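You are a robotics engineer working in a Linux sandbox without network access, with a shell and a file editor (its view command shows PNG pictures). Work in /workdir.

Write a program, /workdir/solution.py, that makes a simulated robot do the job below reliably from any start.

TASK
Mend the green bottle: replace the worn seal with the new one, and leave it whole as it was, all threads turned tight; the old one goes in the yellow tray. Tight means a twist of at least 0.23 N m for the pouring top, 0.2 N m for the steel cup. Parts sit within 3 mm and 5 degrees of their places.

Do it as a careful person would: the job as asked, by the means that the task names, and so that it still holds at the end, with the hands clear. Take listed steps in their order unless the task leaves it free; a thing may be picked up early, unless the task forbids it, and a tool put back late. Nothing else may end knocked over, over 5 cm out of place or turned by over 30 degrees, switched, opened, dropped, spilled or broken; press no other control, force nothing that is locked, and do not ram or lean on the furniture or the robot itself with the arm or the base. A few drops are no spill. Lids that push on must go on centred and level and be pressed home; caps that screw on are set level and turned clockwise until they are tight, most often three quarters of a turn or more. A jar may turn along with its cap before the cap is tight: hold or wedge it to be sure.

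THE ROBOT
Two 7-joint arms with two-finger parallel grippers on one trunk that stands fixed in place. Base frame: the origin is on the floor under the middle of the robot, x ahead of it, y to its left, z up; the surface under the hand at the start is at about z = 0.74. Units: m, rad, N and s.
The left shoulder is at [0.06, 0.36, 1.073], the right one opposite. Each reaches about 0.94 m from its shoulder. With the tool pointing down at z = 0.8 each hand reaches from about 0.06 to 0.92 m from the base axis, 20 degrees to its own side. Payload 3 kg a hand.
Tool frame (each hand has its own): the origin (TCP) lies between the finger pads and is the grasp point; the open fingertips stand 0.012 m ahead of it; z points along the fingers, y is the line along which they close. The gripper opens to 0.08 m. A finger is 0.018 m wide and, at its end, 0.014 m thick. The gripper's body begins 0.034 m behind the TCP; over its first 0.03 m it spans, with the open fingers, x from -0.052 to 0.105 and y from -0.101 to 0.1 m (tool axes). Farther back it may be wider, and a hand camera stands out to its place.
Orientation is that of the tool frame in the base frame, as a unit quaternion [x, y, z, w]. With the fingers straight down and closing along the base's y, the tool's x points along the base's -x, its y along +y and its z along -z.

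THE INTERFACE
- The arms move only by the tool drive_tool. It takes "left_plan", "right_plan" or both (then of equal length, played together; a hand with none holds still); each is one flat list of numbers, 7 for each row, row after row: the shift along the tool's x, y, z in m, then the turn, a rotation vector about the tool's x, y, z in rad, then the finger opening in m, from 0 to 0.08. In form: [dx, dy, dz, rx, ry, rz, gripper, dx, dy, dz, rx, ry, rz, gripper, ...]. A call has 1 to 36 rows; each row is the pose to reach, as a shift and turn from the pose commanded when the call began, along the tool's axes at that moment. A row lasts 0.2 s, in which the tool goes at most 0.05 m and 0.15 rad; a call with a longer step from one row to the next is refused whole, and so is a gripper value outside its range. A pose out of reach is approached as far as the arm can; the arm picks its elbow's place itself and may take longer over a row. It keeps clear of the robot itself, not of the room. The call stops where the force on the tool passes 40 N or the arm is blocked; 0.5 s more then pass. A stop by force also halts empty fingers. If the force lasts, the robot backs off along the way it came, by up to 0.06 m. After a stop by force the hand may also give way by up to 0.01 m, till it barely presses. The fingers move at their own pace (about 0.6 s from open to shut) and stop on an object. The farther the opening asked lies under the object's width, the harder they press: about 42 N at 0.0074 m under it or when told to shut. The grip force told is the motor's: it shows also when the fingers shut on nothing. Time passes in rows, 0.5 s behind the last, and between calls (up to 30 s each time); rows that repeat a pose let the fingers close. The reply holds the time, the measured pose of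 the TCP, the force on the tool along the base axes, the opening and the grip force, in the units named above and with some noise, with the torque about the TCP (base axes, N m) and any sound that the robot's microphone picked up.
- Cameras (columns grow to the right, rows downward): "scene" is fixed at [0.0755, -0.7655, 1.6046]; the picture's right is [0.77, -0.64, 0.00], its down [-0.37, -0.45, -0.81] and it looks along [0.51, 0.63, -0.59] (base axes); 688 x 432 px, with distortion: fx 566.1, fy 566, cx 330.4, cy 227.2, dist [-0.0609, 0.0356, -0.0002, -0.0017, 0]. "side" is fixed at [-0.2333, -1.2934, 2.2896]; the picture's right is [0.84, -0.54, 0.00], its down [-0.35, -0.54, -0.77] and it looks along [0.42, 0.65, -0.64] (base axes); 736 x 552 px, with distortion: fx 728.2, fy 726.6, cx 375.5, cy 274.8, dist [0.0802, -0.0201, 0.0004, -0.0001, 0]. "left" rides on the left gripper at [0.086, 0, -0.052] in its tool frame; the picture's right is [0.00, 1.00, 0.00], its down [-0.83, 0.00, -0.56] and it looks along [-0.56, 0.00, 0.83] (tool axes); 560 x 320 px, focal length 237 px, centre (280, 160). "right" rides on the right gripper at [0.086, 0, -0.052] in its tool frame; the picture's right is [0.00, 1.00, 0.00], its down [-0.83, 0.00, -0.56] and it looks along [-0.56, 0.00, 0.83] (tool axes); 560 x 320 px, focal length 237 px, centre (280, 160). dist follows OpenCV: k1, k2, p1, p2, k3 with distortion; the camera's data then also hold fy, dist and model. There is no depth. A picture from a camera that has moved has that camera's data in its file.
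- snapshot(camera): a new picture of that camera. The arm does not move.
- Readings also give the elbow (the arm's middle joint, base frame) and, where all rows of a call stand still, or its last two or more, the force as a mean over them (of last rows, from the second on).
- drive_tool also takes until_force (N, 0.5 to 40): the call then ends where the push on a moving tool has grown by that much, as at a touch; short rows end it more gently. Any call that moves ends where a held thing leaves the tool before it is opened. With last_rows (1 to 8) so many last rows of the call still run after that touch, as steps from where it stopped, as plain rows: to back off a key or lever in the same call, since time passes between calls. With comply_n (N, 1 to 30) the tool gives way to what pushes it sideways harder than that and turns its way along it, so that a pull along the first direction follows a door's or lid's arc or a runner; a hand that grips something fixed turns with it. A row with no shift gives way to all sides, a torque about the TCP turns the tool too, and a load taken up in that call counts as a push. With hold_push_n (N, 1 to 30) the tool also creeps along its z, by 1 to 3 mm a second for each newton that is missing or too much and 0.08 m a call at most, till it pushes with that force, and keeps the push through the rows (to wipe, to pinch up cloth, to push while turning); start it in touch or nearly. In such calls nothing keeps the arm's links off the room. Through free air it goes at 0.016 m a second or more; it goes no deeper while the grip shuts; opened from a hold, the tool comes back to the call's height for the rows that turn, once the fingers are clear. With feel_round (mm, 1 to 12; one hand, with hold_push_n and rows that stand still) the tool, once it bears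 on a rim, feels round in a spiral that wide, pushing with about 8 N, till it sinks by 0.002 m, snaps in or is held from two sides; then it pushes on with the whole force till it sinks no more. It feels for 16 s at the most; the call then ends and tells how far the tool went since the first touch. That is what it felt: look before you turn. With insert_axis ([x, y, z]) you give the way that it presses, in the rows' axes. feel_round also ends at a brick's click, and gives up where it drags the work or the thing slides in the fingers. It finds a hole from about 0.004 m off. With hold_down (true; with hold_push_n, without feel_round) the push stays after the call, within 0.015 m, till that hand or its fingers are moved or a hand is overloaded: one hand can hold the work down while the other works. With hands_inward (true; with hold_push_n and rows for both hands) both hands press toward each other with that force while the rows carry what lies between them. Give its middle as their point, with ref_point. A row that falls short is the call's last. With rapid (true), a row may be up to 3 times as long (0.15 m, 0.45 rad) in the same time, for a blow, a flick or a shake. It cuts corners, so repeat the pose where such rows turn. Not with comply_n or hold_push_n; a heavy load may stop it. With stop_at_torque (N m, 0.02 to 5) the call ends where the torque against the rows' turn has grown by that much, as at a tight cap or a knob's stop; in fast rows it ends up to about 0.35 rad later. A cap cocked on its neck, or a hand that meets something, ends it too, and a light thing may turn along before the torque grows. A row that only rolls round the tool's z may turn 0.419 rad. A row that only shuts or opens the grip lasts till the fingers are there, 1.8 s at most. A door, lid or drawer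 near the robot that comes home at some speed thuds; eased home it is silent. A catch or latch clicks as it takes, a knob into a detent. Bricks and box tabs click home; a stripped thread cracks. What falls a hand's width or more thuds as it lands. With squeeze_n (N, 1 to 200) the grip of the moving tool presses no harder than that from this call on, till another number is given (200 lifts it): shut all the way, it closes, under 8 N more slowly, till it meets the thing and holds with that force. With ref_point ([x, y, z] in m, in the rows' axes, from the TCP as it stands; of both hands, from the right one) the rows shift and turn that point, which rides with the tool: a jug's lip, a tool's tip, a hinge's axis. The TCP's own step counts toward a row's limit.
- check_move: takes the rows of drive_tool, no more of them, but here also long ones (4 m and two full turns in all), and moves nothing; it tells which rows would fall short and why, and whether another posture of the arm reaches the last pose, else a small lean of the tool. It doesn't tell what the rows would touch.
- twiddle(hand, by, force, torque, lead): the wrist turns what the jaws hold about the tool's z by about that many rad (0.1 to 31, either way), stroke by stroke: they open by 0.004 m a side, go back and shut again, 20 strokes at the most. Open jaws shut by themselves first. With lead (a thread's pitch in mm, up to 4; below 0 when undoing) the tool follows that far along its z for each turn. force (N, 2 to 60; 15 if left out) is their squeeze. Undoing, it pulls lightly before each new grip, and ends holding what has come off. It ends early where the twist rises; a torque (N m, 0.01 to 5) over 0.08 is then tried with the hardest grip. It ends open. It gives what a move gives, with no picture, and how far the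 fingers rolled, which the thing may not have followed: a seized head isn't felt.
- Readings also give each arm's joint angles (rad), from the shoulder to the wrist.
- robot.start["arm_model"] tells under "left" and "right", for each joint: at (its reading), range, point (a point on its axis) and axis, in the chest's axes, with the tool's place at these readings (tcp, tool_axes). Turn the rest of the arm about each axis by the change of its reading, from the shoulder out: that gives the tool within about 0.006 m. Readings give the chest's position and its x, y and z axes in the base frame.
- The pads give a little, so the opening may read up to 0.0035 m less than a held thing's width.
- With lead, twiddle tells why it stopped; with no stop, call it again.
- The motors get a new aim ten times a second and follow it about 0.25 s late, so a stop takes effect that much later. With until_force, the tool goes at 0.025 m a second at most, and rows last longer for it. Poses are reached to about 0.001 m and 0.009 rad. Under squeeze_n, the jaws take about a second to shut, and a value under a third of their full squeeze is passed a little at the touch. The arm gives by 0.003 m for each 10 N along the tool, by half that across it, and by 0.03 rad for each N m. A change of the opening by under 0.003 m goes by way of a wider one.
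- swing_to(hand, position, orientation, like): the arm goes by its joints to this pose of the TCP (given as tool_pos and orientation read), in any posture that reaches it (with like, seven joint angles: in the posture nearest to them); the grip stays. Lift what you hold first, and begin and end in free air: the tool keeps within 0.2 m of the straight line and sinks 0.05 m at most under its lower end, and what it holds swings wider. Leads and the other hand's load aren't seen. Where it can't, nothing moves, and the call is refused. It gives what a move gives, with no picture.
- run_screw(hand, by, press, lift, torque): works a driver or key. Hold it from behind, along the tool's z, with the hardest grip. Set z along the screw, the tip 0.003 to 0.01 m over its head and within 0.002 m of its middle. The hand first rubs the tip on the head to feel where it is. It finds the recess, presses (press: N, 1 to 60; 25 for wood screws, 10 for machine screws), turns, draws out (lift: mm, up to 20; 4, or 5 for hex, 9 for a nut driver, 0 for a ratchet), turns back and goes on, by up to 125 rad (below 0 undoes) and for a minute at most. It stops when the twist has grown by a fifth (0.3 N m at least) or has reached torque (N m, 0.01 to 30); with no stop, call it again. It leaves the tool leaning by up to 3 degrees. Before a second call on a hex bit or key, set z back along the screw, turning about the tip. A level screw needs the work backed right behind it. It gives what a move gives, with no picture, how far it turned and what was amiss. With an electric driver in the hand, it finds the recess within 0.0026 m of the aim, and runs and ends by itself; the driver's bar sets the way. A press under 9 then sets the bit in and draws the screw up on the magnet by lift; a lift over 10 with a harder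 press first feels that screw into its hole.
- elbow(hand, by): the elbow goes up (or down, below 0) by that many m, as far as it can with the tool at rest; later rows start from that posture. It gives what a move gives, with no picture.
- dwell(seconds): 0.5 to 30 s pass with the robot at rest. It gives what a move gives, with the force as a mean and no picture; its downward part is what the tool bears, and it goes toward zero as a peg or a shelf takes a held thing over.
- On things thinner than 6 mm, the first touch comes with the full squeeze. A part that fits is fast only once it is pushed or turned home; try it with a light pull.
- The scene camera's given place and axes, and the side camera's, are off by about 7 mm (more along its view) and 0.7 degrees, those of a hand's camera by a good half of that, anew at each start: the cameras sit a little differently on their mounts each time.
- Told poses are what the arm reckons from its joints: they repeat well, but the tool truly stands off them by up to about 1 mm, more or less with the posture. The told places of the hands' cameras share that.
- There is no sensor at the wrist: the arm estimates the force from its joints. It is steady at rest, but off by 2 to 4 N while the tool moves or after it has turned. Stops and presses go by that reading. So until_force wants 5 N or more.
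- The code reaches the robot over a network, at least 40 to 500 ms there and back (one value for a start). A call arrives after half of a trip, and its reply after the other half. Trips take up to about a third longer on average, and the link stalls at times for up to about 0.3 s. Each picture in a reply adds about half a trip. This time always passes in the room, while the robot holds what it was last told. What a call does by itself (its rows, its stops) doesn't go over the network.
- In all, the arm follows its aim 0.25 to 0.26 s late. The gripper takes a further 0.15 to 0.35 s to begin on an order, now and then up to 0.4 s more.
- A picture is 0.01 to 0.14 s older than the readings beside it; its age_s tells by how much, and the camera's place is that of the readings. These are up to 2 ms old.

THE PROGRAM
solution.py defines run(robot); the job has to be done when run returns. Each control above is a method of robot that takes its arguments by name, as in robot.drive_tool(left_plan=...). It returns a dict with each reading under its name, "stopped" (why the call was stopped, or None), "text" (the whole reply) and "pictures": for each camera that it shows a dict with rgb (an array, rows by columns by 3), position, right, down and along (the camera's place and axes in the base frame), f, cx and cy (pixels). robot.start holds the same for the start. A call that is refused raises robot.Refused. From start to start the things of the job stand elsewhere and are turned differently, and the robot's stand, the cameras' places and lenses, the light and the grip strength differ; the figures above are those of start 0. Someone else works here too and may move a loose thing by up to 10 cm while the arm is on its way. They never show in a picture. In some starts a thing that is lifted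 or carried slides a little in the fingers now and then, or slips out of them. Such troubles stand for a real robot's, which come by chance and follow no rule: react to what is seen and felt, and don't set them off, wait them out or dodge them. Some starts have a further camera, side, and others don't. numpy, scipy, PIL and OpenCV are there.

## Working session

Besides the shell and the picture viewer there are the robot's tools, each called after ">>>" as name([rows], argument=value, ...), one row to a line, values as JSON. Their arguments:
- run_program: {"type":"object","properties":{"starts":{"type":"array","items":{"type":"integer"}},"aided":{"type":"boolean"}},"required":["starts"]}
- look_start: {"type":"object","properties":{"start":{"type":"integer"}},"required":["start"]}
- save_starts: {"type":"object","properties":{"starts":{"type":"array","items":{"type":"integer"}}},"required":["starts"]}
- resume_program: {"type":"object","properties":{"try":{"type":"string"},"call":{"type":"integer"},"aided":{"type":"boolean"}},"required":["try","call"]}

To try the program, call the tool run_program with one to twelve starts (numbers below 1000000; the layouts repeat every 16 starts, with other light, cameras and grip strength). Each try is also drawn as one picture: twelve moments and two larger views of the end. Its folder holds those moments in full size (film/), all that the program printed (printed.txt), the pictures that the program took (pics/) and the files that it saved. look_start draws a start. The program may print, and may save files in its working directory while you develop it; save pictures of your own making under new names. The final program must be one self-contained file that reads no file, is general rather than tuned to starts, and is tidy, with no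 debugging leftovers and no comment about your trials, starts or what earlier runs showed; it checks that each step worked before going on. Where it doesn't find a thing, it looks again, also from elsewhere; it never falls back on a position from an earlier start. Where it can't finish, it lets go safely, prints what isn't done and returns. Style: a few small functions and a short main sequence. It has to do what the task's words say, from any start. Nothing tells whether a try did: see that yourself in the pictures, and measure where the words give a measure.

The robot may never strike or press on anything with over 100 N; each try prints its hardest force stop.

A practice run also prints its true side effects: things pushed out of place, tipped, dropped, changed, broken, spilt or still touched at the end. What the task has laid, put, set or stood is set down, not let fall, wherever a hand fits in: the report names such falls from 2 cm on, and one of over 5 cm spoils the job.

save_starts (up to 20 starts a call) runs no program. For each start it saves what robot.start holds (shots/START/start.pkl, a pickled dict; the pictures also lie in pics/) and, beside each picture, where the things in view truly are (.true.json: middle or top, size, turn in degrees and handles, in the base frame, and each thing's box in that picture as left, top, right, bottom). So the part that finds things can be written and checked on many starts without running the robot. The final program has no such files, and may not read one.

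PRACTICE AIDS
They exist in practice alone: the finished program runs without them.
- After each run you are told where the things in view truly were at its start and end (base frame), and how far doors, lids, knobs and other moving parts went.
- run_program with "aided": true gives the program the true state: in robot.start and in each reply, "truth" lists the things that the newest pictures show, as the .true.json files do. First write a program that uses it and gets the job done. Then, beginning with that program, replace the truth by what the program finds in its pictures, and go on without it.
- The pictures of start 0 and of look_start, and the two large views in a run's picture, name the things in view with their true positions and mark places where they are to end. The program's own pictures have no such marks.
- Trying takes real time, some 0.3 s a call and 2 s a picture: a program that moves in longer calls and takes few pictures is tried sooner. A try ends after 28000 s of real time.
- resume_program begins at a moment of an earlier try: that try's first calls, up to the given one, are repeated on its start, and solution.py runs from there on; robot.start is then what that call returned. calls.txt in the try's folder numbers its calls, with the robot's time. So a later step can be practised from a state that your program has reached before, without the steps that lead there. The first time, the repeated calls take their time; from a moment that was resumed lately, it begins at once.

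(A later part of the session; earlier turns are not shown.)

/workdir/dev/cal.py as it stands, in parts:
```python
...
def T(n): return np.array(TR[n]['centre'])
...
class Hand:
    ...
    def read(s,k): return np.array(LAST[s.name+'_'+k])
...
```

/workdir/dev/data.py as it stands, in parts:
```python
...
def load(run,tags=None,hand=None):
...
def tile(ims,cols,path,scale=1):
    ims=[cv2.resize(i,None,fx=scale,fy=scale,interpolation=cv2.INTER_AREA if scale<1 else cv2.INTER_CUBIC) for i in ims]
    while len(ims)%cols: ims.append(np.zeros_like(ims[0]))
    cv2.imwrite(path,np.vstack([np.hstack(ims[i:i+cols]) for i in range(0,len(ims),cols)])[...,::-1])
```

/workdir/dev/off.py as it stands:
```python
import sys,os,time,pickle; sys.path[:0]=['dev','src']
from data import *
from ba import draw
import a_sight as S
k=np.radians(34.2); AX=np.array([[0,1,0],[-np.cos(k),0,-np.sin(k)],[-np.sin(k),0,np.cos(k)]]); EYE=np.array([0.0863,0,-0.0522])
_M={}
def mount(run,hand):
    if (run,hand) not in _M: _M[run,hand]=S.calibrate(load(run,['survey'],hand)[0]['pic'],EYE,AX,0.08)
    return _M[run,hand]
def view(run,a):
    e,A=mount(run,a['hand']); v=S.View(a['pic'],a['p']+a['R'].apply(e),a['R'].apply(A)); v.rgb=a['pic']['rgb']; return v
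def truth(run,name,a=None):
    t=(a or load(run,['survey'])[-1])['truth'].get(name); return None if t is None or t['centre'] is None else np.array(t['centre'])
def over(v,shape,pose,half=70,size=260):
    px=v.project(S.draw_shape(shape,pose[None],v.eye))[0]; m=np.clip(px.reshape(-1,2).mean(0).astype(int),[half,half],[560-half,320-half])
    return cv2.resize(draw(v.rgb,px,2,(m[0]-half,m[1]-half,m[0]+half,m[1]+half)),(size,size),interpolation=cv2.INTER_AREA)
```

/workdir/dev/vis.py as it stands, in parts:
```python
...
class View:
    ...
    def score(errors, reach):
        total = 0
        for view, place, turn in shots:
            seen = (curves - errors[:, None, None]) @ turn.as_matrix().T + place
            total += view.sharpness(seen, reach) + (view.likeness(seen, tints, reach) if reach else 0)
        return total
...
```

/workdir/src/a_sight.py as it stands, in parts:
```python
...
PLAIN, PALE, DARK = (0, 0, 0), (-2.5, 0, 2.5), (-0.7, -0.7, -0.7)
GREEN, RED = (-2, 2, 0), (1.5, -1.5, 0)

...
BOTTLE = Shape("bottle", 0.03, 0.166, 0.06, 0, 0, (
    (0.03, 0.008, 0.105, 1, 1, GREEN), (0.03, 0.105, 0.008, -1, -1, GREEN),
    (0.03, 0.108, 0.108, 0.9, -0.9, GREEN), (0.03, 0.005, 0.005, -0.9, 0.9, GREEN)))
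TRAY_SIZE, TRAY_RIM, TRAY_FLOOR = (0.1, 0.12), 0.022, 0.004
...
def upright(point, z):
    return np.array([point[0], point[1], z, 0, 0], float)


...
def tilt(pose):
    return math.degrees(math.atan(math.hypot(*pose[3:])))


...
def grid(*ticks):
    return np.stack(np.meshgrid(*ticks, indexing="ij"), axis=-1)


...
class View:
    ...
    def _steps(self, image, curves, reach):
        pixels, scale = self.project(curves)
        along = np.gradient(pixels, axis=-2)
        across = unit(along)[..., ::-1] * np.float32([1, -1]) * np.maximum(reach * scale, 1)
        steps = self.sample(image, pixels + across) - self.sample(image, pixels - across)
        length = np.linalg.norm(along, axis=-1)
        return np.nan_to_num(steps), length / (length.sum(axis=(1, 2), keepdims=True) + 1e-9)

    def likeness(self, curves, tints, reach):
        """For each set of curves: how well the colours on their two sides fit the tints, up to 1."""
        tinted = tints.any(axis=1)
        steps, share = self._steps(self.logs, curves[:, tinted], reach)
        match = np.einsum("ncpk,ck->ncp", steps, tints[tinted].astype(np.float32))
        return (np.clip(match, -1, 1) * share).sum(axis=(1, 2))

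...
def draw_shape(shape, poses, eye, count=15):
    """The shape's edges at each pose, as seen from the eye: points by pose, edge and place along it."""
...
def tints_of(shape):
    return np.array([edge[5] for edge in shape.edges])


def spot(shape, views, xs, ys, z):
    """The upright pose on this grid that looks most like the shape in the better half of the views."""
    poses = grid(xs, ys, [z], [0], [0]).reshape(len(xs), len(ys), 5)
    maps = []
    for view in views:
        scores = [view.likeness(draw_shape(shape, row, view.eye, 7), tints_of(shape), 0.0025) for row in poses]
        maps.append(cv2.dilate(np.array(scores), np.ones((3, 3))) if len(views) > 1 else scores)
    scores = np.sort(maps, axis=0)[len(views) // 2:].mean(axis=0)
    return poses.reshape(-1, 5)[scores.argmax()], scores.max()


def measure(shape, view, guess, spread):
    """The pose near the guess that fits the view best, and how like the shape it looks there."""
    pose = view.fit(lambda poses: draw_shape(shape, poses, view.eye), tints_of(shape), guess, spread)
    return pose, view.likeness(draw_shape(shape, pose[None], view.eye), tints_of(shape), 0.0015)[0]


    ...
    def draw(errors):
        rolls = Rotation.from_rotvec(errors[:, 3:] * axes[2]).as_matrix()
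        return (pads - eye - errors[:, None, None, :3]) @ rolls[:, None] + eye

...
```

View /tmp/z.png

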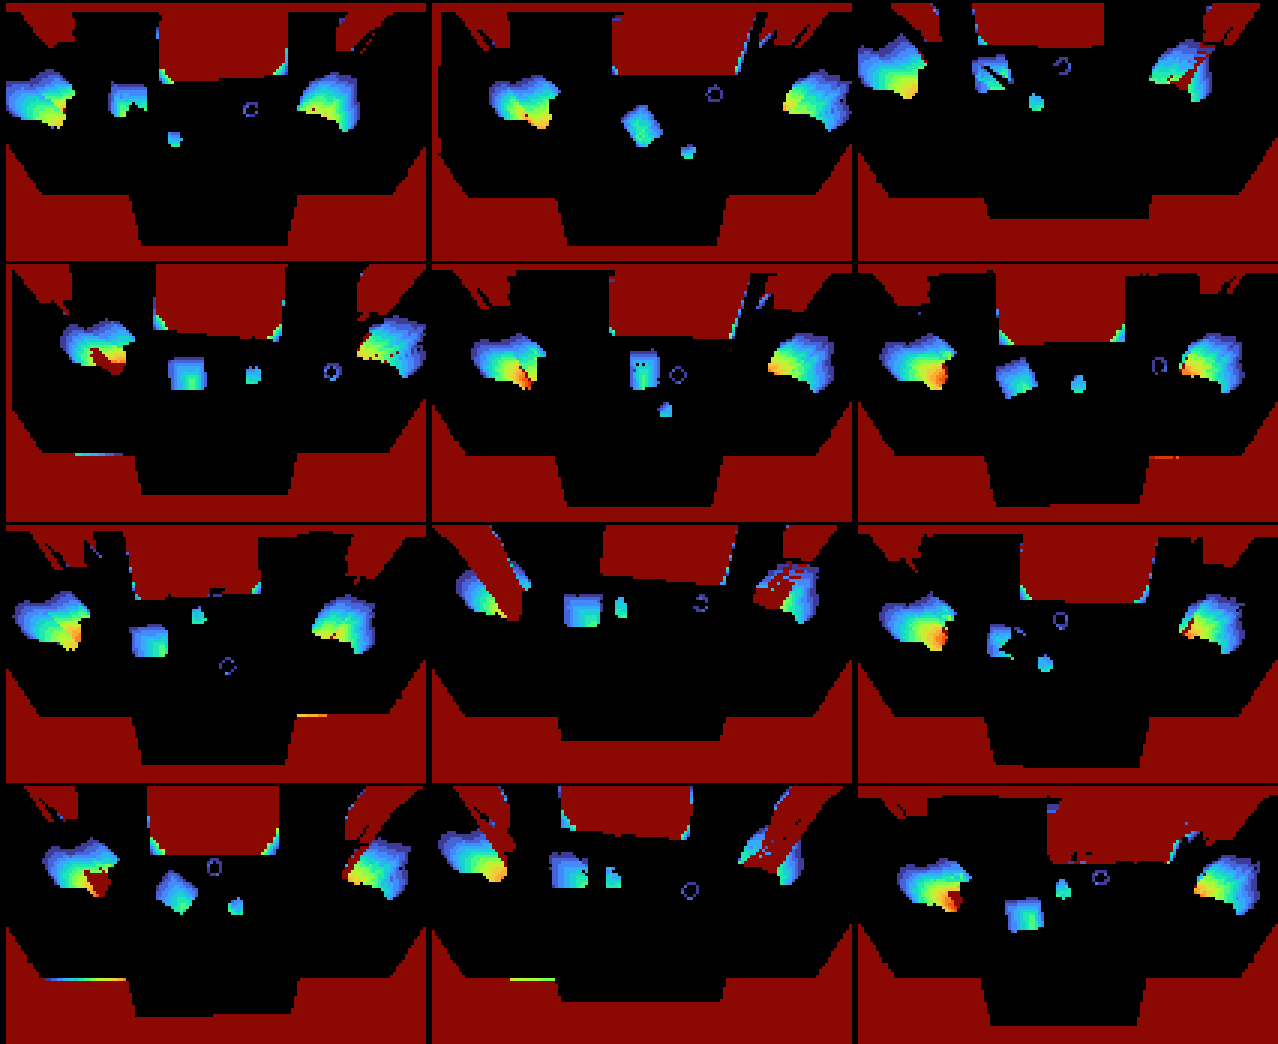

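```bash
cd /workdir && cat > dev/t_b.py <<'E'
from off import *
ims=[]
for run in ['runs/013_start16','runs/013_start20','runs/013_start29']:
    d=load(run,['survey']); b=S.upright(truth(run,'vacuum bottle'),0.74)
    for a in d:
        v=view(run,a); c=S.draw_shape(S.BOTTLE,b[None],v.eye,7); t=S.tints_of(S.BOTTLE)
        print(run[-7:],a['hand'],[round(float(v.likeness(c[:,[i]],t[[i]],0.0025)[0]),2) for i in range(4)])
        ims.append(over(v,S.BOTTLE,b,50,220))
tile(ims,6,'/tmp/z.png')
E
OMP_NUM_THREADS=1 python dev/t_b.py
```

```text
start16 left [0.26, 0.16, 0.49, 0.14]
start16 left [0.26, 0.14, 0.42, 0.14]
start16 left [0.05, 0.09, 0.12, 0.13]
start16 right [0.37, 0.29, 0.66, 0.15]
start16 right [0.39, 0.2, 0.58, 0.11]
start16 right [0.41, 0.36, 0.63, 0.32]
start20 left [0.14, 0.44, 0.58, 0.1]
start20 left [0.18, 0.43, 0.52, 0.12]
start20 left [0.16, 0.4, 0.44, 0.25]
start20 right [0.18, 0.21, 0.53, 0.31]
start20 right [0.1, 0.22, 0.45, 0.21]
start20 right [0.11, 0.15, 0.32, 0.18]
start29 left [0.25, 0.29, 0.41, 0.3]
start29 left [0.0, 0.32, 0.12, 0.39]
start29 left [0.19, 0.27, 0.33, 0.41]
start29 right [0.08, 0.44, 0.42, 0.32]
start29 right [0.07, 0.0, 0.08, 0.04]
start29 right [0.13, 0.27, 0.42, 0.27]
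```

View /tmp/z.png

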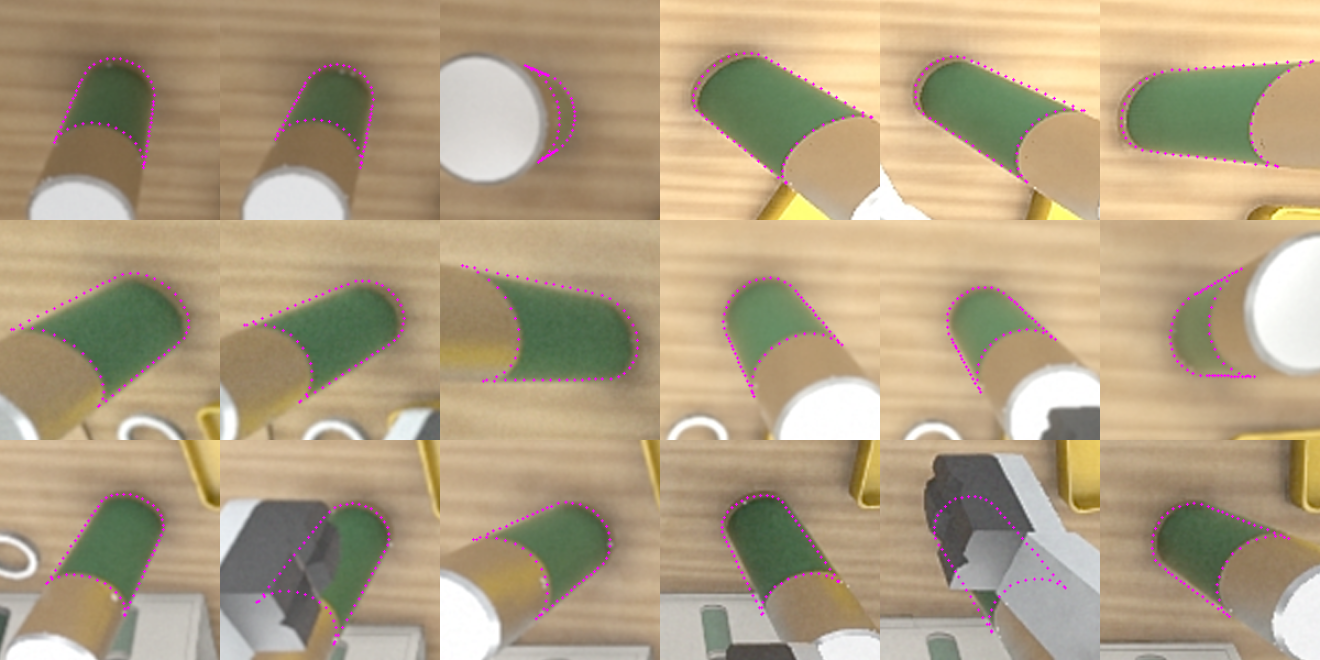

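```bash
cd /workdir && cat > dev/t_b.py <<'E'
from off import *
def smap(shape,views,xs,ys,z,reach=0.0025):
    poses=S.grid(xs,ys,[z],[0],[0]).reshape(len(xs),len(ys),5); maps=[]
    for view in views:
        sc=np.array([view.likeness(S.draw_shape(shape,row,view.eye,7),S.tints_of(shape),reach) for row in poses]); maps.append(cv2.GaussianBlur(cv2.dilate(sc,np.ones((3,3))),(3,3),0.5))
    return poses,np.sort(maps,axis=0)[len(views)//2:].mean(0)
G=(-3,3,0)
B2=S.BOTTLE._replace(edges=((0.028,0.01,0.105,1,1,G),(0.028,0.105,0.01,-1,-1,G),(0.03,0.108,0.108,0.9,-0.9,G),(0.028,0.008,0.008,-0.9,0.9,G)))
xs,ys=np.arange(0.3,1.0,0.005),np.arange(-0.65,0.65,0.005)
for run in sorted(glob.glob('runs/013_*')):
    d=load(run,['survey']); V=[view(run,a) for a in d]; o=run[-7:]
    for sh,n in((S.BOTTLE,'vacuum bottle'),(B2,'vacuum bottle'),(S.NEW_SEAL,'new seal'),(S.WORN_SEAL,None),(S.TOP,None),(S.CUP,None)):
        P,m=smap(sh,V,xs,ys,0.74)
        if n:
            t=truth(run,n); near=np.linalg.norm(P[...,:2]-t[:2],axis=-1)<0.03; b=P.reshape(-1,5)[m.argmax()]
            o+=' | %s %.2f/%.2f'%(((b[:2]-t[:2])*1e3).round(0),m[near].max(),m[~near].max())
        else: o+=' | %.2f %s'%(m.max(),P.reshape(-1,5)[m.argmax()][:2].round(2))
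    print(o,flush=True)
E
OMP_NUM_THREADS=1 python dev/t_b.py
```

```text
start16 | [1. 1.] 0.39/0.14 | [1. 1.] 0.72/0.19 | [5. 1.] 0.63/0.22 | 0.29 [ 0.69 -0.12] | 0.32 [0.6  0.14] | 0.43 [ 0.68 -0.09]
start17 | [2. 1.] 0.40/0.18 | [2. 1.] 0.75/0.23 | [0. 2.] 0.62/0.22 | 0.34 [ 0.74 -0.24] | 0.31 [ 0.87 -0.12] | 0.45 [ 0.73 -0.2 ]
start18 | [3. 0.] 0.37/0.18 | [3. 0.] 0.66/0.25 | [4. 0.] 0.53/0.20 | 0.36 [ 0.8  -0.35] | 0.29 [0.72 0.1 ] | 0.34 [0.72 0.1 ]
start19 | [ 3. -4.] 0.40/0.21 | [ 3. -4.] 0.71/0.26 | [ 0. -4.] 0.61/0.24 | 0.33 [0.72 0.06] | 0.28 [ 0.68 -0.13] | 0.39 [ 0.68 -0.37]
start20 | [ 0. -1.] 0.33/0.13 | [ 0. -1.] 0.57/0.17 | [ 1. -1.] 0.66/0.19 | 0.33 [ 0.68 -0.12] | 0.30 [ 0.86 -0.09] | 0.44 [ 0.67 -0.09]
start21 | [2. 3.] 0.37/0.11 | [2. 3.] 0.66/0.14 | [0. 1.] 0.75/0.24 | 0.34 [0.72 0.15] | 0.31 [ 0.65 -0.04] | 0.42 [ 0.7  -0.25]
start23 | [-1.  2.] 0.37/0.15 | [-1.  2.] 0.67/0.20 | [ 2. -5.] 0.81/0.23 | 0.30 [ 0.58 -0.04] | 0.25 [ 0.58 -0.05] | 0.46 [ 0.58 -0.02]
start24 | [0. 0.] 0.34/0.14 | [0. 0.] 0.62/0.17 | [7. 3.] 0.62/0.23 | 0.36 [ 0.79 -0.2 ] | 0.34 [0.77 0.07] | 0.40 [ 0.76 -0.19]
start26 | [-1.  3.] 0.34/0.13 | [-1.  3.] 0.61/0.16 | [4. 3.] 0.67/0.21 | 0.30 [0.73 0.02] | 0.34 [0.59 0.07] | 0.37 [0.66 0.22]
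start27 | [6. 1.] 0.36/0.12 | [1. 1.] 0.64/0.17 | [5. 2.] 0.72/0.23 | 0.30 [0.78 0.01] | 0.31 [ 0.65 -0.07] | 0.32 [0.75 0.02]
start28 | [ 0. -2.] 0.37/0.15 | [ 0. -2.] 0.70/0.20 | [ 3. -1.] 0.65/0.22 | 0.34 [ 0.7  -0.16] | 0.28 [0.74 0.09] | 0.50 [ 0.69 -0.13]
start29 | [-1.  4.] 0.32/0.10 | [-1.  4.] 0.59/0.14 | [1. 2.] 0.61/0.23 | 0.32 [0.66 0.11] | 0.34 [ 0.85 -0.15] | 0.40 [0.62 0.13]
```

```bash
cd /workdir && python - <<'E'
import re
s=open('src/a_sight.py').read()
s=s.replace("""    (0.03, 0.008, 0.105, 1, 1, GREEN), (0.03, 0.105, 0.008, -1, -1, GREEN),
    (0.03, 0.108, 0.108, 0.9, -0.9, GREEN), (0.03, 0.005, 0.005, -0.9, 0.9, GREEN)))""","""    (0.028, 0.01, 0.105, 1, 1, GREEN), (0.028, 0.105, 0.01, -1, -1, GREEN),
    (0.03, 0.108, 0.108, 0.9, -0.9, GREEN), (0.028, 0.008, 0.008, -0.9, 0.9, GREEN)))""")
s=s.replace("GREEN, RED = (-2, 2, 0)","GREEN, RED = (-3, 3, 0)")
s=s.replace("""        maps.append(cv2.dilate(np.array(scores), np.ones((3, 3))) if len(views) > 1 else scores)
    scores = np.sort(maps, axis=0)[len(views) // 2:].mean(axis=0)
""","""        maps.append(cv2.GaussianBlur(cv2.dilate(np.array(scores), np.ones((3, 3))), (3, 3), 0.5))
    scores = np.sort(maps, axis=0)[len(views) // 2:].mean(axis=0)
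""")
open('src/a_sight.py','w').write(s)
E
cat > dev/t_meas.py <<'E'
from off import *
import sys
SH={'new seal':S.NEW_SEAL,'worn seal':S.WORN_SEAL,'pouring top':S.TOP,'steel cup':S.CUP,'vacuum bottle':S.BOTTLE}
HALF={'new seal':0.005,'worn seal':0.005,'pouring top':0.015,'steel cup':0.0255,'vacuum bottle':0.0685}
def tpose(a,n):
    t=a['truth'][n]; return S.upright(t['centre'],t['centre'][2]-HALF[n]),t['tilt']
rng=np.random.default_rng(1)
def test(tags,name=None,shape=None,err=(0.004,0.004,0.001),spread=(0.005,0.005,0.002,0.08,0.08),hand=None,runs='runs/012_*',out='/tmp/z.png',mx=24):
    ims=[]
    for run in sorted(glob.glob(runs)):
        for a in load(run,tags,hand):
            n=name or [k for k in SH if a['tag'].endswith(k)][0]; sh=shape or SH[n]; v=view(run,a); tp,tt=tpose(a,n)
            if sh is S.NECK: tp[2]+=0.115
            g=tp.copy(); g[:3]+=rng.uniform(-1,1,3)*err; t=time.time(); p,l=S.measure(sh,v,g,np.diag(spread))
            print('%-8s %-5s %-22s err %s tilt %.1f/%.1f like %.2f  %.2fs'%(run[-7:],a['hand'],a['tag'],((p-tp)[:3]*1e3).round(1),S.tilt(p),tt,l,time.time()-t),flush=True)
            ims.append(over(v,sh,p))
    tile(ims[:mx],6,out)
if __name__=='__main__':
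    test(['hover'],err=(0.006,0.006,0.001)); test(['near'],err=(0.002,0.002,0.001),spread=(0.003,0.003,0.002,0.08,0.08),out='/tmp/z2.png')
E
OMP_NUM_THREADS=1 python dev/t_meas.py
```

```text
_start0  right hover new seal         err [-1.6 -0.2  0.4] tilt 11.9/12.0 like 0.91  0.20s
_start0  left  hover new seal         err [ 0.4  0.9 -0.3] tilt 0.9/0.0 like 0.88  0.19s
_start0  left  hover pouring top      err [ 0.3  0.1 -0.5] tilt 0.7/0.0 like 0.95  0.24s
_start0  left  hover steel cup        err [-0.   0.7  0.6] tilt 0.4/0.0 like 0.99  0.17s
start14  right hover new seal         err [ 2.5  0.1 -2.1] tilt 13.9/12.0 like 0.92  0.18s
start14  left  hover new seal         err [ 0.5 -0.3 -0.2] tilt 1.6/0.0 like 0.88  0.19s
start14  left  hover pouring top      err [ 0.1 -1.2 -0.3] tilt 0.4/0.0 like 0.92  0.23s
start14  left  hover steel cup        err [0.1 0.6 0.5] tilt 0.2/0.0 like 0.99  0.16s
start15  right hover new seal         err [1.  0.  0.4] tilt 1.3/0.0 like 0.97  0.19s
_start2  right hover new seal         err [ 1.3 -5.4 -1. ] tilt 0.1/2.0 like 0.73  0.19s
_start2  right hover new seal         err [-1.3  0.2 -0.4] tilt 0.7/0.0 like 0.73  0.19s
_start2  right hover new seal         err [ 7.4  5.9 -5.2] tilt 11.9/0.0 like 0.33  0.22s
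_start6  right hover new seal         err [-0.   0.5 -1.1] tilt 1.3/0.0 like 0.85  0.19s
_start6  left  hover new seal         err [ 0.2 -0.4 -0.4] tilt 1.6/0.0 like 0.73  0.18s
_start6  left  hover pouring top      err [ 0.2 -1.3 -0.2] tilt 1.0/0.0 like 0.90  0.23s
_start6  left  hover steel cup        err [-0.2 -0.8  0.8] tilt 0.4/0.0 like 0.95  0.16s
_start9  right hover new seal         err [-1.7  0.5 -0.6] tilt 0.7/0.0 like 0.77  0.19s
_start9  left  hover new seal         err [ 0.4  1.1 -0.3] tilt 0.8/0.0 like 0.87  0.25s
_start9  left  hover pouring top      err [ 0.1  1.2 -0.8] tilt 0.3/0.0 like 0.93  0.30s
_start9  left  hover steel cup        err [-0.1  1.3  0.5] tilt 0.8/0.0 like 0.98  0.18s
_start0  right near new seal          err [-1.8 -0.4  0.7] tilt 12.0/12.0 like 0.91  0.20s
_start0  left  near new seal          err [0.2 0.6 0.4] tilt 0.1/0.0 like 0.93  0.19s
_start0  left  near pouring top       err [ 0.6 -0.2 -0. ] tilt 0.4/0.0 like 0.91  0.26s
_start0  left  near steel cup         err [0.1 0.6 0.5] tilt 0.5/0.0 like 1.00  0.18s
start14  right near new seal          err [ 0.5 -0.2  0.1] tilt 11.8/12.0 like 0.91  0.19s
start14  left  near new seal          err [0.6 0.1 0.4] tilt 0.5/0.0 like 0.91  0.18s
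start14  left  near pouring top       err [ 0.3 -1.  -0.5] tilt 0.2/0.0 like 0.93  0.24s
start14  left  near steel cup         err [0.3 1.  0.5] tilt 0.3/0.0 like 1.00  0.17s
start15  right near new seal          err [0.5 0.3 0.9] tilt 1.0/0.0 like 0.99  0.19s
_start2  right near new seal          err [ 12.7   7.3 -11.7] tilt 8.8/0.0 like 0.22  0.23s
_start6  right near new seal          err [-0.6  0.5 -0.7] tilt 0.6/0.0 like 0.87  0.20s
_start6  left  near new seal          err [-0.5  0.2  0.3] tilt 1.0/0.0 like 0.86  0.19s
_start6  left  near pouring top       err [ 0.1 -1.3 -0.5] tilt 0.5/0.0 like 0.92  0.26s
_start6  left  near steel cup         err [ 0.6 -0.4  0.5] tilt 0.3/0.0 like 1.00  0.18s
_start9  right near new seal          err [-1.3  0.5 -0.8] tilt 0.2/0.0 like 0.80  0.22s
_start9  left  near new seal          err [-0.   0.5 -0.1] tilt 0.4/0.0 like 0.93  0.19s
_start9  left  near pouring top       err [-0.3  0.6 -1. ] tilt 0.4/0.0 like 0.90  0.24s
_start9  left  near steel cup         err [-0.5  1.3 -0. ] tilt 1.0/0.0 like 0.99  0.17s
```

```bash
cd /workdir && cat > dev/t_m2.py <<'E'
from t_meas import *
sp=(0.003,0.003,0.004,0.08,0.08)
test(['over','off'],err=(0.002,0.002,0.004),spread=sp,hand='left')
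test(['gripped new','low new'],err=(0.002,0.002,0.004),spread=sp,out='/tmp/z2.png')
test(['lift worn'],'worn seal',err=(0.002,0.002,0.004),spread=sp,hand='left',out='/tmp/z3.png')
test(['low worn'],err=(0.002,0.002,0.004),spread=sp,out='/tmp/z3.png')
E
OMP_NUM_THREADS=1 python dev/t_m2.py
```

```text
_start0  left  off steel cup          err [-0.9  0.8  0.6] tilt 0.8/0.0 like 0.40  0.24s
_start0  left  off pouring top        err [  3.2  -5.5 -11.8] tilt 11.1/1.0 like 0.52  0.35s
_start0  left  over new seal          err [ -3.6 -15.1  -5.2] tilt 12.9/0.0 like 0.07  0.27s
_start0  left  over pouring top       err [ 0.6 -2.5 -5.7] tilt 7.2/0.0 like 0.47  0.35s
_start0  left  over steel cup         err [-0.6  0.8  0. ] tilt 0.5/0.0 like 0.39  0.25s
start14  left  off steel cup          err [0.  0.3 0.1] tilt 0.7/0.0 like 0.34  0.24s
start14  left  off pouring top        err [-0.2 -0.3  0.4] tilt 0.3/1.0 like 0.26  0.34s
start14  left  over new seal          err [-2.  -3.3  1.5] tilt 9.5/0.0 like 0.05  0.27s
start14  left  over pouring top       err [ 1.  -0.9  0.8] tilt 0.4/0.0 like 0.45  0.33s
start14  left  over steel cup         err [0.1 0.2 1. ] tilt 0.2/0.0 like 0.38  0.24s
start15  left  off steel cup          err [-0.2  0.9 -0.3] tilt 0.4/0.0 like 0.34  0.25s
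start15  left  off pouring top        err [ 0.2  2.8 -4.9] tilt 9.7/3.0 like 0.60  0.34s
_start6  left  off steel cup          err [-0.4  1.   0.5] tilt 0.3/0.0 like 0.34  0.24s
_start6  left  off pouring top        err [-0.4  0.1 -0.4] tilt 0.4/0.0 like 0.43  0.34s
_start6  left  over new seal          err [-2.5 -5.4 -0. ] tilt 8.7/0.0 like 0.07  0.26s
_start6  left  over pouring top       err [ 0.1 -0.9 -0.2] tilt 0.8/1.0 like 0.56  0.32s
_start6  left  over steel cup         err [-0.9  0.3  1. ] tilt 0.1/0.0 like 0.31  0.23s
_start9  left  off steel cup          err [ 0.1 -0.  -0.6] tilt 0.6/0.0 like 0.32  0.24s
_start9  left  off pouring top        err [ 0.6  0.  -1.3] tilt 1.0/0.0 like 0.34  0.37s
_start9  left  over new seal          err [-0.7 -0.8 -1.9] tilt 0.0/1.0 like -0.15  0.25s
_start9  left  over pouring top       err [ 0.4 -0.6 -0.8] tilt 0.4/0.0 like 0.43  0.34s
_start9  left  over steel cup         err [-0.1  0.9 -0. ] tilt 0.8/0.0 like 0.33  0.23s
_start0  right gripped new seal       err [-2.   0.6  0. ] tilt 11.4/11.0 like 0.80  0.23s
_start0  right low new seal           err [-0.7 -0.1 -0.1] tilt 2.2/2.0 like 0.83  0.20s
_start0  left  gripped new seal       err [-0.2  0.5  0.4] tilt 0.2/0.0 like 0.85  0.19s
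start14  right gripped new seal       err [ 0.8 -0.7  0.4] tilt 11.4/11.0 like 0.80  0.24s
start14  right low new seal           err [-0.2 -0.2 -0.5] tilt 11.7/11.0 like 0.63  0.24s
start14  left  gripped new seal       err [-0.   0.3  1.1] tilt 0.4/0.0 like 0.86  0.23s
start15  right gripped new seal       err [ 0.3 -0.4  1.1] tilt 0.4/0.0 like 0.83  0.22s
start15  right low new seal           err [-0.1  1.   0.9] tilt 0.4/0.0 like 0.67  0.19s
_start2  right gripped new seal       err [ 20.1   9.6 -15.3] tilt 11.7/0.0 like 0.23  0.28s
_start6  right gripped new seal       err [-0.8  0.3 -0.5] tilt 0.7/0.0 like 0.78  0.20s
_start6  right low new seal           err [-1.3 -0.   0.1] tilt 0.7/1.0 like 0.63  0.19s
_start6  left  gripped new seal       err [-0.8  0.7  0.5] tilt 0.6/0.0 like 0.82  0.19s
_start9  right gripped new seal       err [-1.4  0.  -1. ] tilt 0.5/0.0 like 0.57  0.19s
_start9  right low new seal           err [-1.6 -0.7 -0.1] tilt 0.0/0.0 like 0.53  0.19s
_start9  left  gripped new seal       err [ 0.7  0.6 -0.1] tilt 0.1/0.0 like 0.83  0.19s
_start0  left  lift worn              err [ 0.  -0.   0.2] tilt 0.7/1.0 like 0.46  0.20s
start14  left  lift worn              err [ 0.4 -0.1  0.1] tilt 0.6/0.0 like 0.36  0.19s
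start15  left  lift worn              err [-13.5  -3.8 -29.9] tilt 23.0/14.0 like -0.11  0.20s
start15  left  lift worn              err [  2.5  -4.1 -21.3] tilt 29.1/14.0 like 0.31  0.20s
_start6  left  lift worn              err [-0.2  0.   0.5] tilt 0.7/0.0 like 0.49  0.22s
_start9  left  lift worn              err [ 0.5  0.2 -0.9] tilt 0.5/0.0 like 0.40  0.20s
_start0  left  low worn seal          err [-0.2  1.2  1.1] tilt 0.3/0.0 like 0.25  0.21s
start14  left  low worn seal          err [-0.2  0.5 -0.2] tilt 0.9/0.0 like 0.20  0.21s
_start6  left  low worn seal          err [ 0.2 -0.7  0.5] tilt 1.3/0.0 like 0.38  0.21s
_start9  left  low worn seal          err [-0.3  0.2  0.3] tilt 0.8/0.0 like 0.27  0.19s
```

View /tmp/z.png

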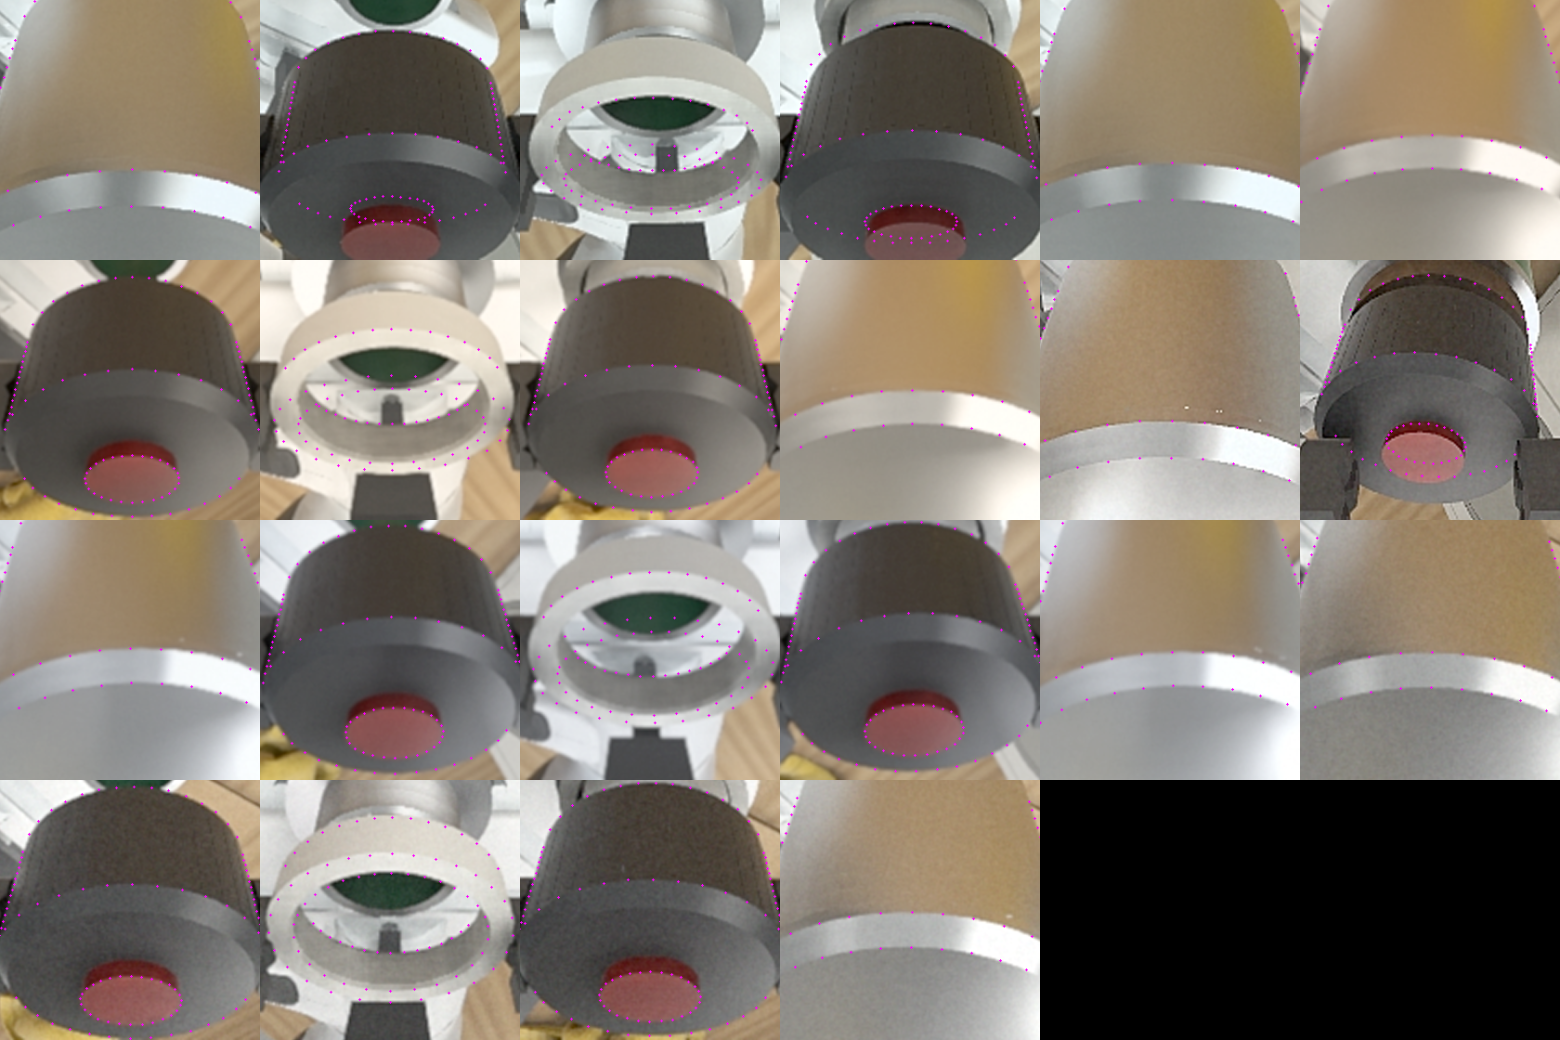

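```bash
cd /workdir && cat > dev/t_m3.py <<'E'
from t_meas import *
import math
def fit(v,draw,guess,spread,sat,sched):
    cover=spread.T@spread
    for count,reach in sched:
        trials=S.RANDOM.multivariate_normal(guess,cover,count); curves=draw(trials)
        steps,share=v._steps(v.shade,curves,reach); score=(np.tanh(np.linalg.norm(steps,axis=-1)/sat)*share).sum((1,2))
        best=trials[np.argsort(score)[-30:]]; guess,cover=best.mean(0),1.2*np.cov(best.T)+0.2*cover
    return guess,score.max()
cases=[]
for run in sorted(glob.glob('runs/012_*')):
    if run.endswith('start2'): continue
    for a in load(run,['over','off','gripped','low','lift worn']):
        if a['tag']=='lift worn' and (a['hand']=='right' or run.endswith('15')): continue
        n='worn seal' if a['tag']=='lift worn' else [k for k in SH if a['tag'].endswith(k)][0]
        cases.append((run,a,n,view(run,a)))
for sat,sched in((0.6,[(5000,0.002),(1500,0.0015),(800,0.001),(500,0.0007)]+[(300,0)]*8),(0.25,[(5000,0.002),(1500,0.0015),(800,0.001),(500,0.0007)]+[(300,0)]*8),(0.25,[(5000,0.001),(1500,0.0007),(800,0.0005)]+[(300,0)]*6),(0.15,[(5000,0.001),(1500,0.0007),(800,0.0005)]+[(300,0)]*6)):
    bad=0; E=[]; print('sat',sat,sched[0])
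    for run,a,n,v in cases:
        sh=SH[n]; tp,tt=tpose(a,n); X,Y,Z=a['R'].as_matrix().T
        g=S.upright(a['p'],a['p'][2]-sh.grip)
        sp=np.array([[*(X*0.002),0,0],[*(Y*0.0004),0,0],[0,0,0.005,0,0],[0,0,0,*(X[:2]*0.1)],[0,0,0,*(Y[:2]*0.02)]])
        p,sc=fit(v,lambda P:S.draw_shape(sh,P,v.eye),g,sp,sat,sched); e=(p-tp)[:3]*1e3
        if np.abs(e).max()>2 or abs(S.tilt(p)-tt)>2.5: bad+=1; print('   ',run[-7:],a['hand'],a['tag'],e.round(1),'%.1f/%.1f'%(S.tilt(p),tt),'%.2f'%sc,'guess err',((g-tp)[:3]*1e3).round(1))
        else: E.append([*e,S.tilt(p)-tt,sc])
    print(bad,len(cases),np.std(E,0),np.min(E,0)[-1])
E
OMP_NUM_THREADS=1 python dev/t_m3.py
```

```text
sat 0.6 (5000, 0.002)
    _start0 right gripped new seal [-2.   0.6  0. ] 11.5/11.0 0.71 guess err [-0.3  0.8 -0.9]
    _start0 left off pouring top [  3.2  -5.6 -11.8] 11.1/1.0 0.49 guess err [-0.9  1.9  0.7]
    _start0 left low pouring top [ 0.3  2.9 -5.1] 11.7/1.0 0.39 guess err [0.2 1.7 0.9]
    _start0 left gripped pouring top [  0.4  -6.5 -11.7] 10.7/0.0 0.51 guess err [ 0.3  0.  -0.3]
    _start0 left over pouring top [ 0.6 -2.4 -5.7] 7.4/0.0 0.43 guess err [0.  0.  0.4]
    start15 left low pouring top [-300.9  234.4 -141.2] 4.0/4.0 0.20 guess err [-303.1  238.5 -133.3]
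6 62 [0.5811 0.6372 0.6153 0.426  0.1081] 0.38115760684013367
sat 0.25 (5000, 0.002)
    _start0 left off pouring top [-0.6  1.4 -6.1] 11.3/1.0 0.65 guess err [-0.9  1.9  0.7]
    _start0 left low pouring top [ 0.2  1.5 -5.6] 11.3/1.0 0.58 guess err [0.2 1.7 0.9]
    _start0 left gripped pouring top [  0.5  -5.7 -11.2] 10.7/0.0 0.66 guess err [ 0.3  0.  -0.3]
    _start0 left over pouring top [-2.3  2.4 -4.4] 11.3/0.0 0.60 guess err [0.  0.  0.4]
    start15 left low pouring top [-307.6  214.8 -149.5] 8.3/4.0 0.34 guess err [-303.1  238.5 -133.3]
5 62 [0.634  0.6896 0.631  0.5156 0.1126] 0.5719197392463684
sat 0.25 (5000, 0.001)
    start15 left low pouring top [-303.7  225.6 -143.9] 2.8/4.0 0.31 guess err [-303.1  238.5 -133.3]
1 62 [0.6076 0.6416 0.6057 0.4684 0.1101] 0.5716474652290344
sat 0.15 (5000, 0.001)
    _start0 left off pouring top [-0.4  1.2 -6.2] 11.3/1.0 0.77 guess err [-0.9  1.9  0.7]
    _start0 left gripped pouring top [ 0.8 -4.9 -9.1] 9.3/0.0 0.76 guess err [ 0.3  0.  -0.3]
    _start0 left over pouring top [-1.6  2.9 -4.7] 11.6/0.0 0.73 guess err [0.  0.  0.4]
    start15 right gripped new seal [ 2.1 -0.4  0.2] 2.2/0.0 0.95 guess err [-0.4 -0.4  0.1]
    start15 left low pouring top [-303.1  236.8 -137.1] 15.6/4.0 0.38 guess err [-303.1  238.5 -133.3]
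5 62 [0.6189 0.6858 0.6498 0.5479 0.1072] 0.6622439026832581
```

```bash
cd /workdir && cat > dev/t_m4.py <<'E'
from t_meas import *
import math
def fit(v,draw,tints,guess,spread,sat,blur,pw):
    cover=spread.T@spread
    for count,reach in [(5000,1),(1500,0.7),(800,0.5),(500,0.35)]+[(300,0)]*7:
        reach*=blur
        trials=S.RANDOM.multivariate_normal(guess,cover,count); curves=draw(trials)
        steps,share=v._steps(v.shade,curves,reach); share=share**pw; share/=share.sum((1,2),keepdims=True); score=(np.tanh(np.linalg.norm(steps,axis=-1)/sat)*share).sum((1,2))
        if reach and tints is not None: score+=v.likeness(curves,tints,reach)
        best=trials[np.argsort(score)[-30:]]; guess,cover=best.mean(0),1.2*np.cov(best.T)+0.2*cover
    return guess,score.max()
P,D,R=S.PLAIN,S.DARK,S.RED
TOP2=S.TOP._replace(edges=((0.023, 0.027, 0.027, 1.3, 2.7, D), (0.026, 0, 0, -0.9, 0.9, D),(0.026, 0.002, 0.022, 1, 1, D), (0.026, 0.022, 0.002, -1, -1, D),
    (0.0092, 0.027, 0.027, -1, 1, R), (0.0092, 0.03, 0.03, 1, 3, R),(0.0092, 0.03, 0.03, -1, 1, P),(0.026, 0.024, 0.024, -1, 1, P),(0.023, 0.027, 0.027, -1, 1, P)))
cases=[]
for run in sorted(glob.glob('runs/012_*')):
    if run.endswith('start2'): continue
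    for a in load(run,['over pour','off pour','gripped pour','low pour','free pour','over new','hover pour','near pour','above pour']):
        if run.endswith('15') and not a['tag'].startswith('above'): continue
        n=[k for k in SH if a['tag'].endswith(k)][0]
        cases.append((run,a,n,view(run,a)))
for top,sat,pw in((S.TOP,0.3,1),(TOP2,0.3,1),(TOP2,0.3,0.5),(TOP2,0.5,0.5)):
    SH['pouring top']=top; bad=0; E=[]; print('sat',sat,pw,len(top.edges))
    for run,a,n,v in cases*2:
        sh=SH[n]; tp,tt=tpose(a,n); X,Y,Z=a['R'].as_matrix().T
        if a['tag'].startswith(('hover','near','above')):
            g=tp.copy(); g[:3]+=rng.uniform(-1,1,3)*(0.006,0.006,0.002); p,sc=fit(v,lambda P:S.draw_shape(sh,P,v.eye),S.tints_of(sh),g,np.diag((0.005,0.005,0.002,0.08,0.08)),sat,0.002,pw)
        else:
            g=S.upright(a['p'],a['p'][2]-sh.grip+rng.uniform(0,0.008))
            sp=np.array([[*(X*0.002),0,0],[*(Y*0.0004),0,0],[0,0,0.005,0,0],[0,0,0,*(X[:2]*0.1)],[0,0,0,*(Y[:2]*0.02)]])
            p,sc=fit(v,lambda P:S.draw_shape(sh,P,v.eye),None,g,sp,sat,0.001,pw)
        e=(p-tp)[:3]*1e3
        if np.abs(e).max()>2 or abs(S.tilt(p)-tt)>2.5: bad+=1; print('   ',run[-7:],a['hand'],a['tag'],e.round(1),'%.1f/%.1f'%(S.tilt(p),tt),'%.2f'%sc,'guess err',((g-tp)[:3]*1e3).round(1))
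        else: E.append([*e,S.tilt(p)-tt,sc])
    print(bad,len(cases)*2,np.mean(E,0),np.std(E,0),np.min(E,0)[-1])
E
OMP_NUM_THREADS=1 python dev/t_m4.py
```

```text
sat 0.3 1 7
    _start0 left above pouring top [0.5 3.  1.4] 2.4/0.0 0.83 guess err [ 0.1  5.4 -1.4]
    _start0 left above pouring top [2.6 8.3 6.5] 6.5/0.0 0.80 guess err [ 2.6  4.  -0.9]
2 74 [ 0.1099 -0.076  -0.1134  0.5738  0.8282] [0.402  0.8126 0.5529 0.516  0.0706] 0.6781371831893921
sat 0.3 1 9
    _start0 left above pouring top [0.4 2.8 1.4] 1.9/0.0 0.79 guess err [-4.7 -3.6 -0.9]
    _start0 left above pouring top [0.5 3.  1.4] 2.2/0.0 0.79 guess err [1.3 3.7 0.5]
2 74 [ 0.1067 -0.0682 -0.0753  0.5084  0.7909] [0.4072 0.7998 0.5509 0.4885 0.0548] 0.6635388135910034
sat 0.3 0.5 9
0 74 [ 0.1144 -0.1254 -0.11    0.4994  0.8044] [0.4002 0.7871 0.5052 0.4832 0.0501] 0.6920405626296997
sat 0.5 0.5 9
0 74 [ 0.1406 -0.1585 -0.1694  0.4456  0.6709] [0.381  0.7658 0.5187 0.4421 0.0492] 0.5847338438034058
```

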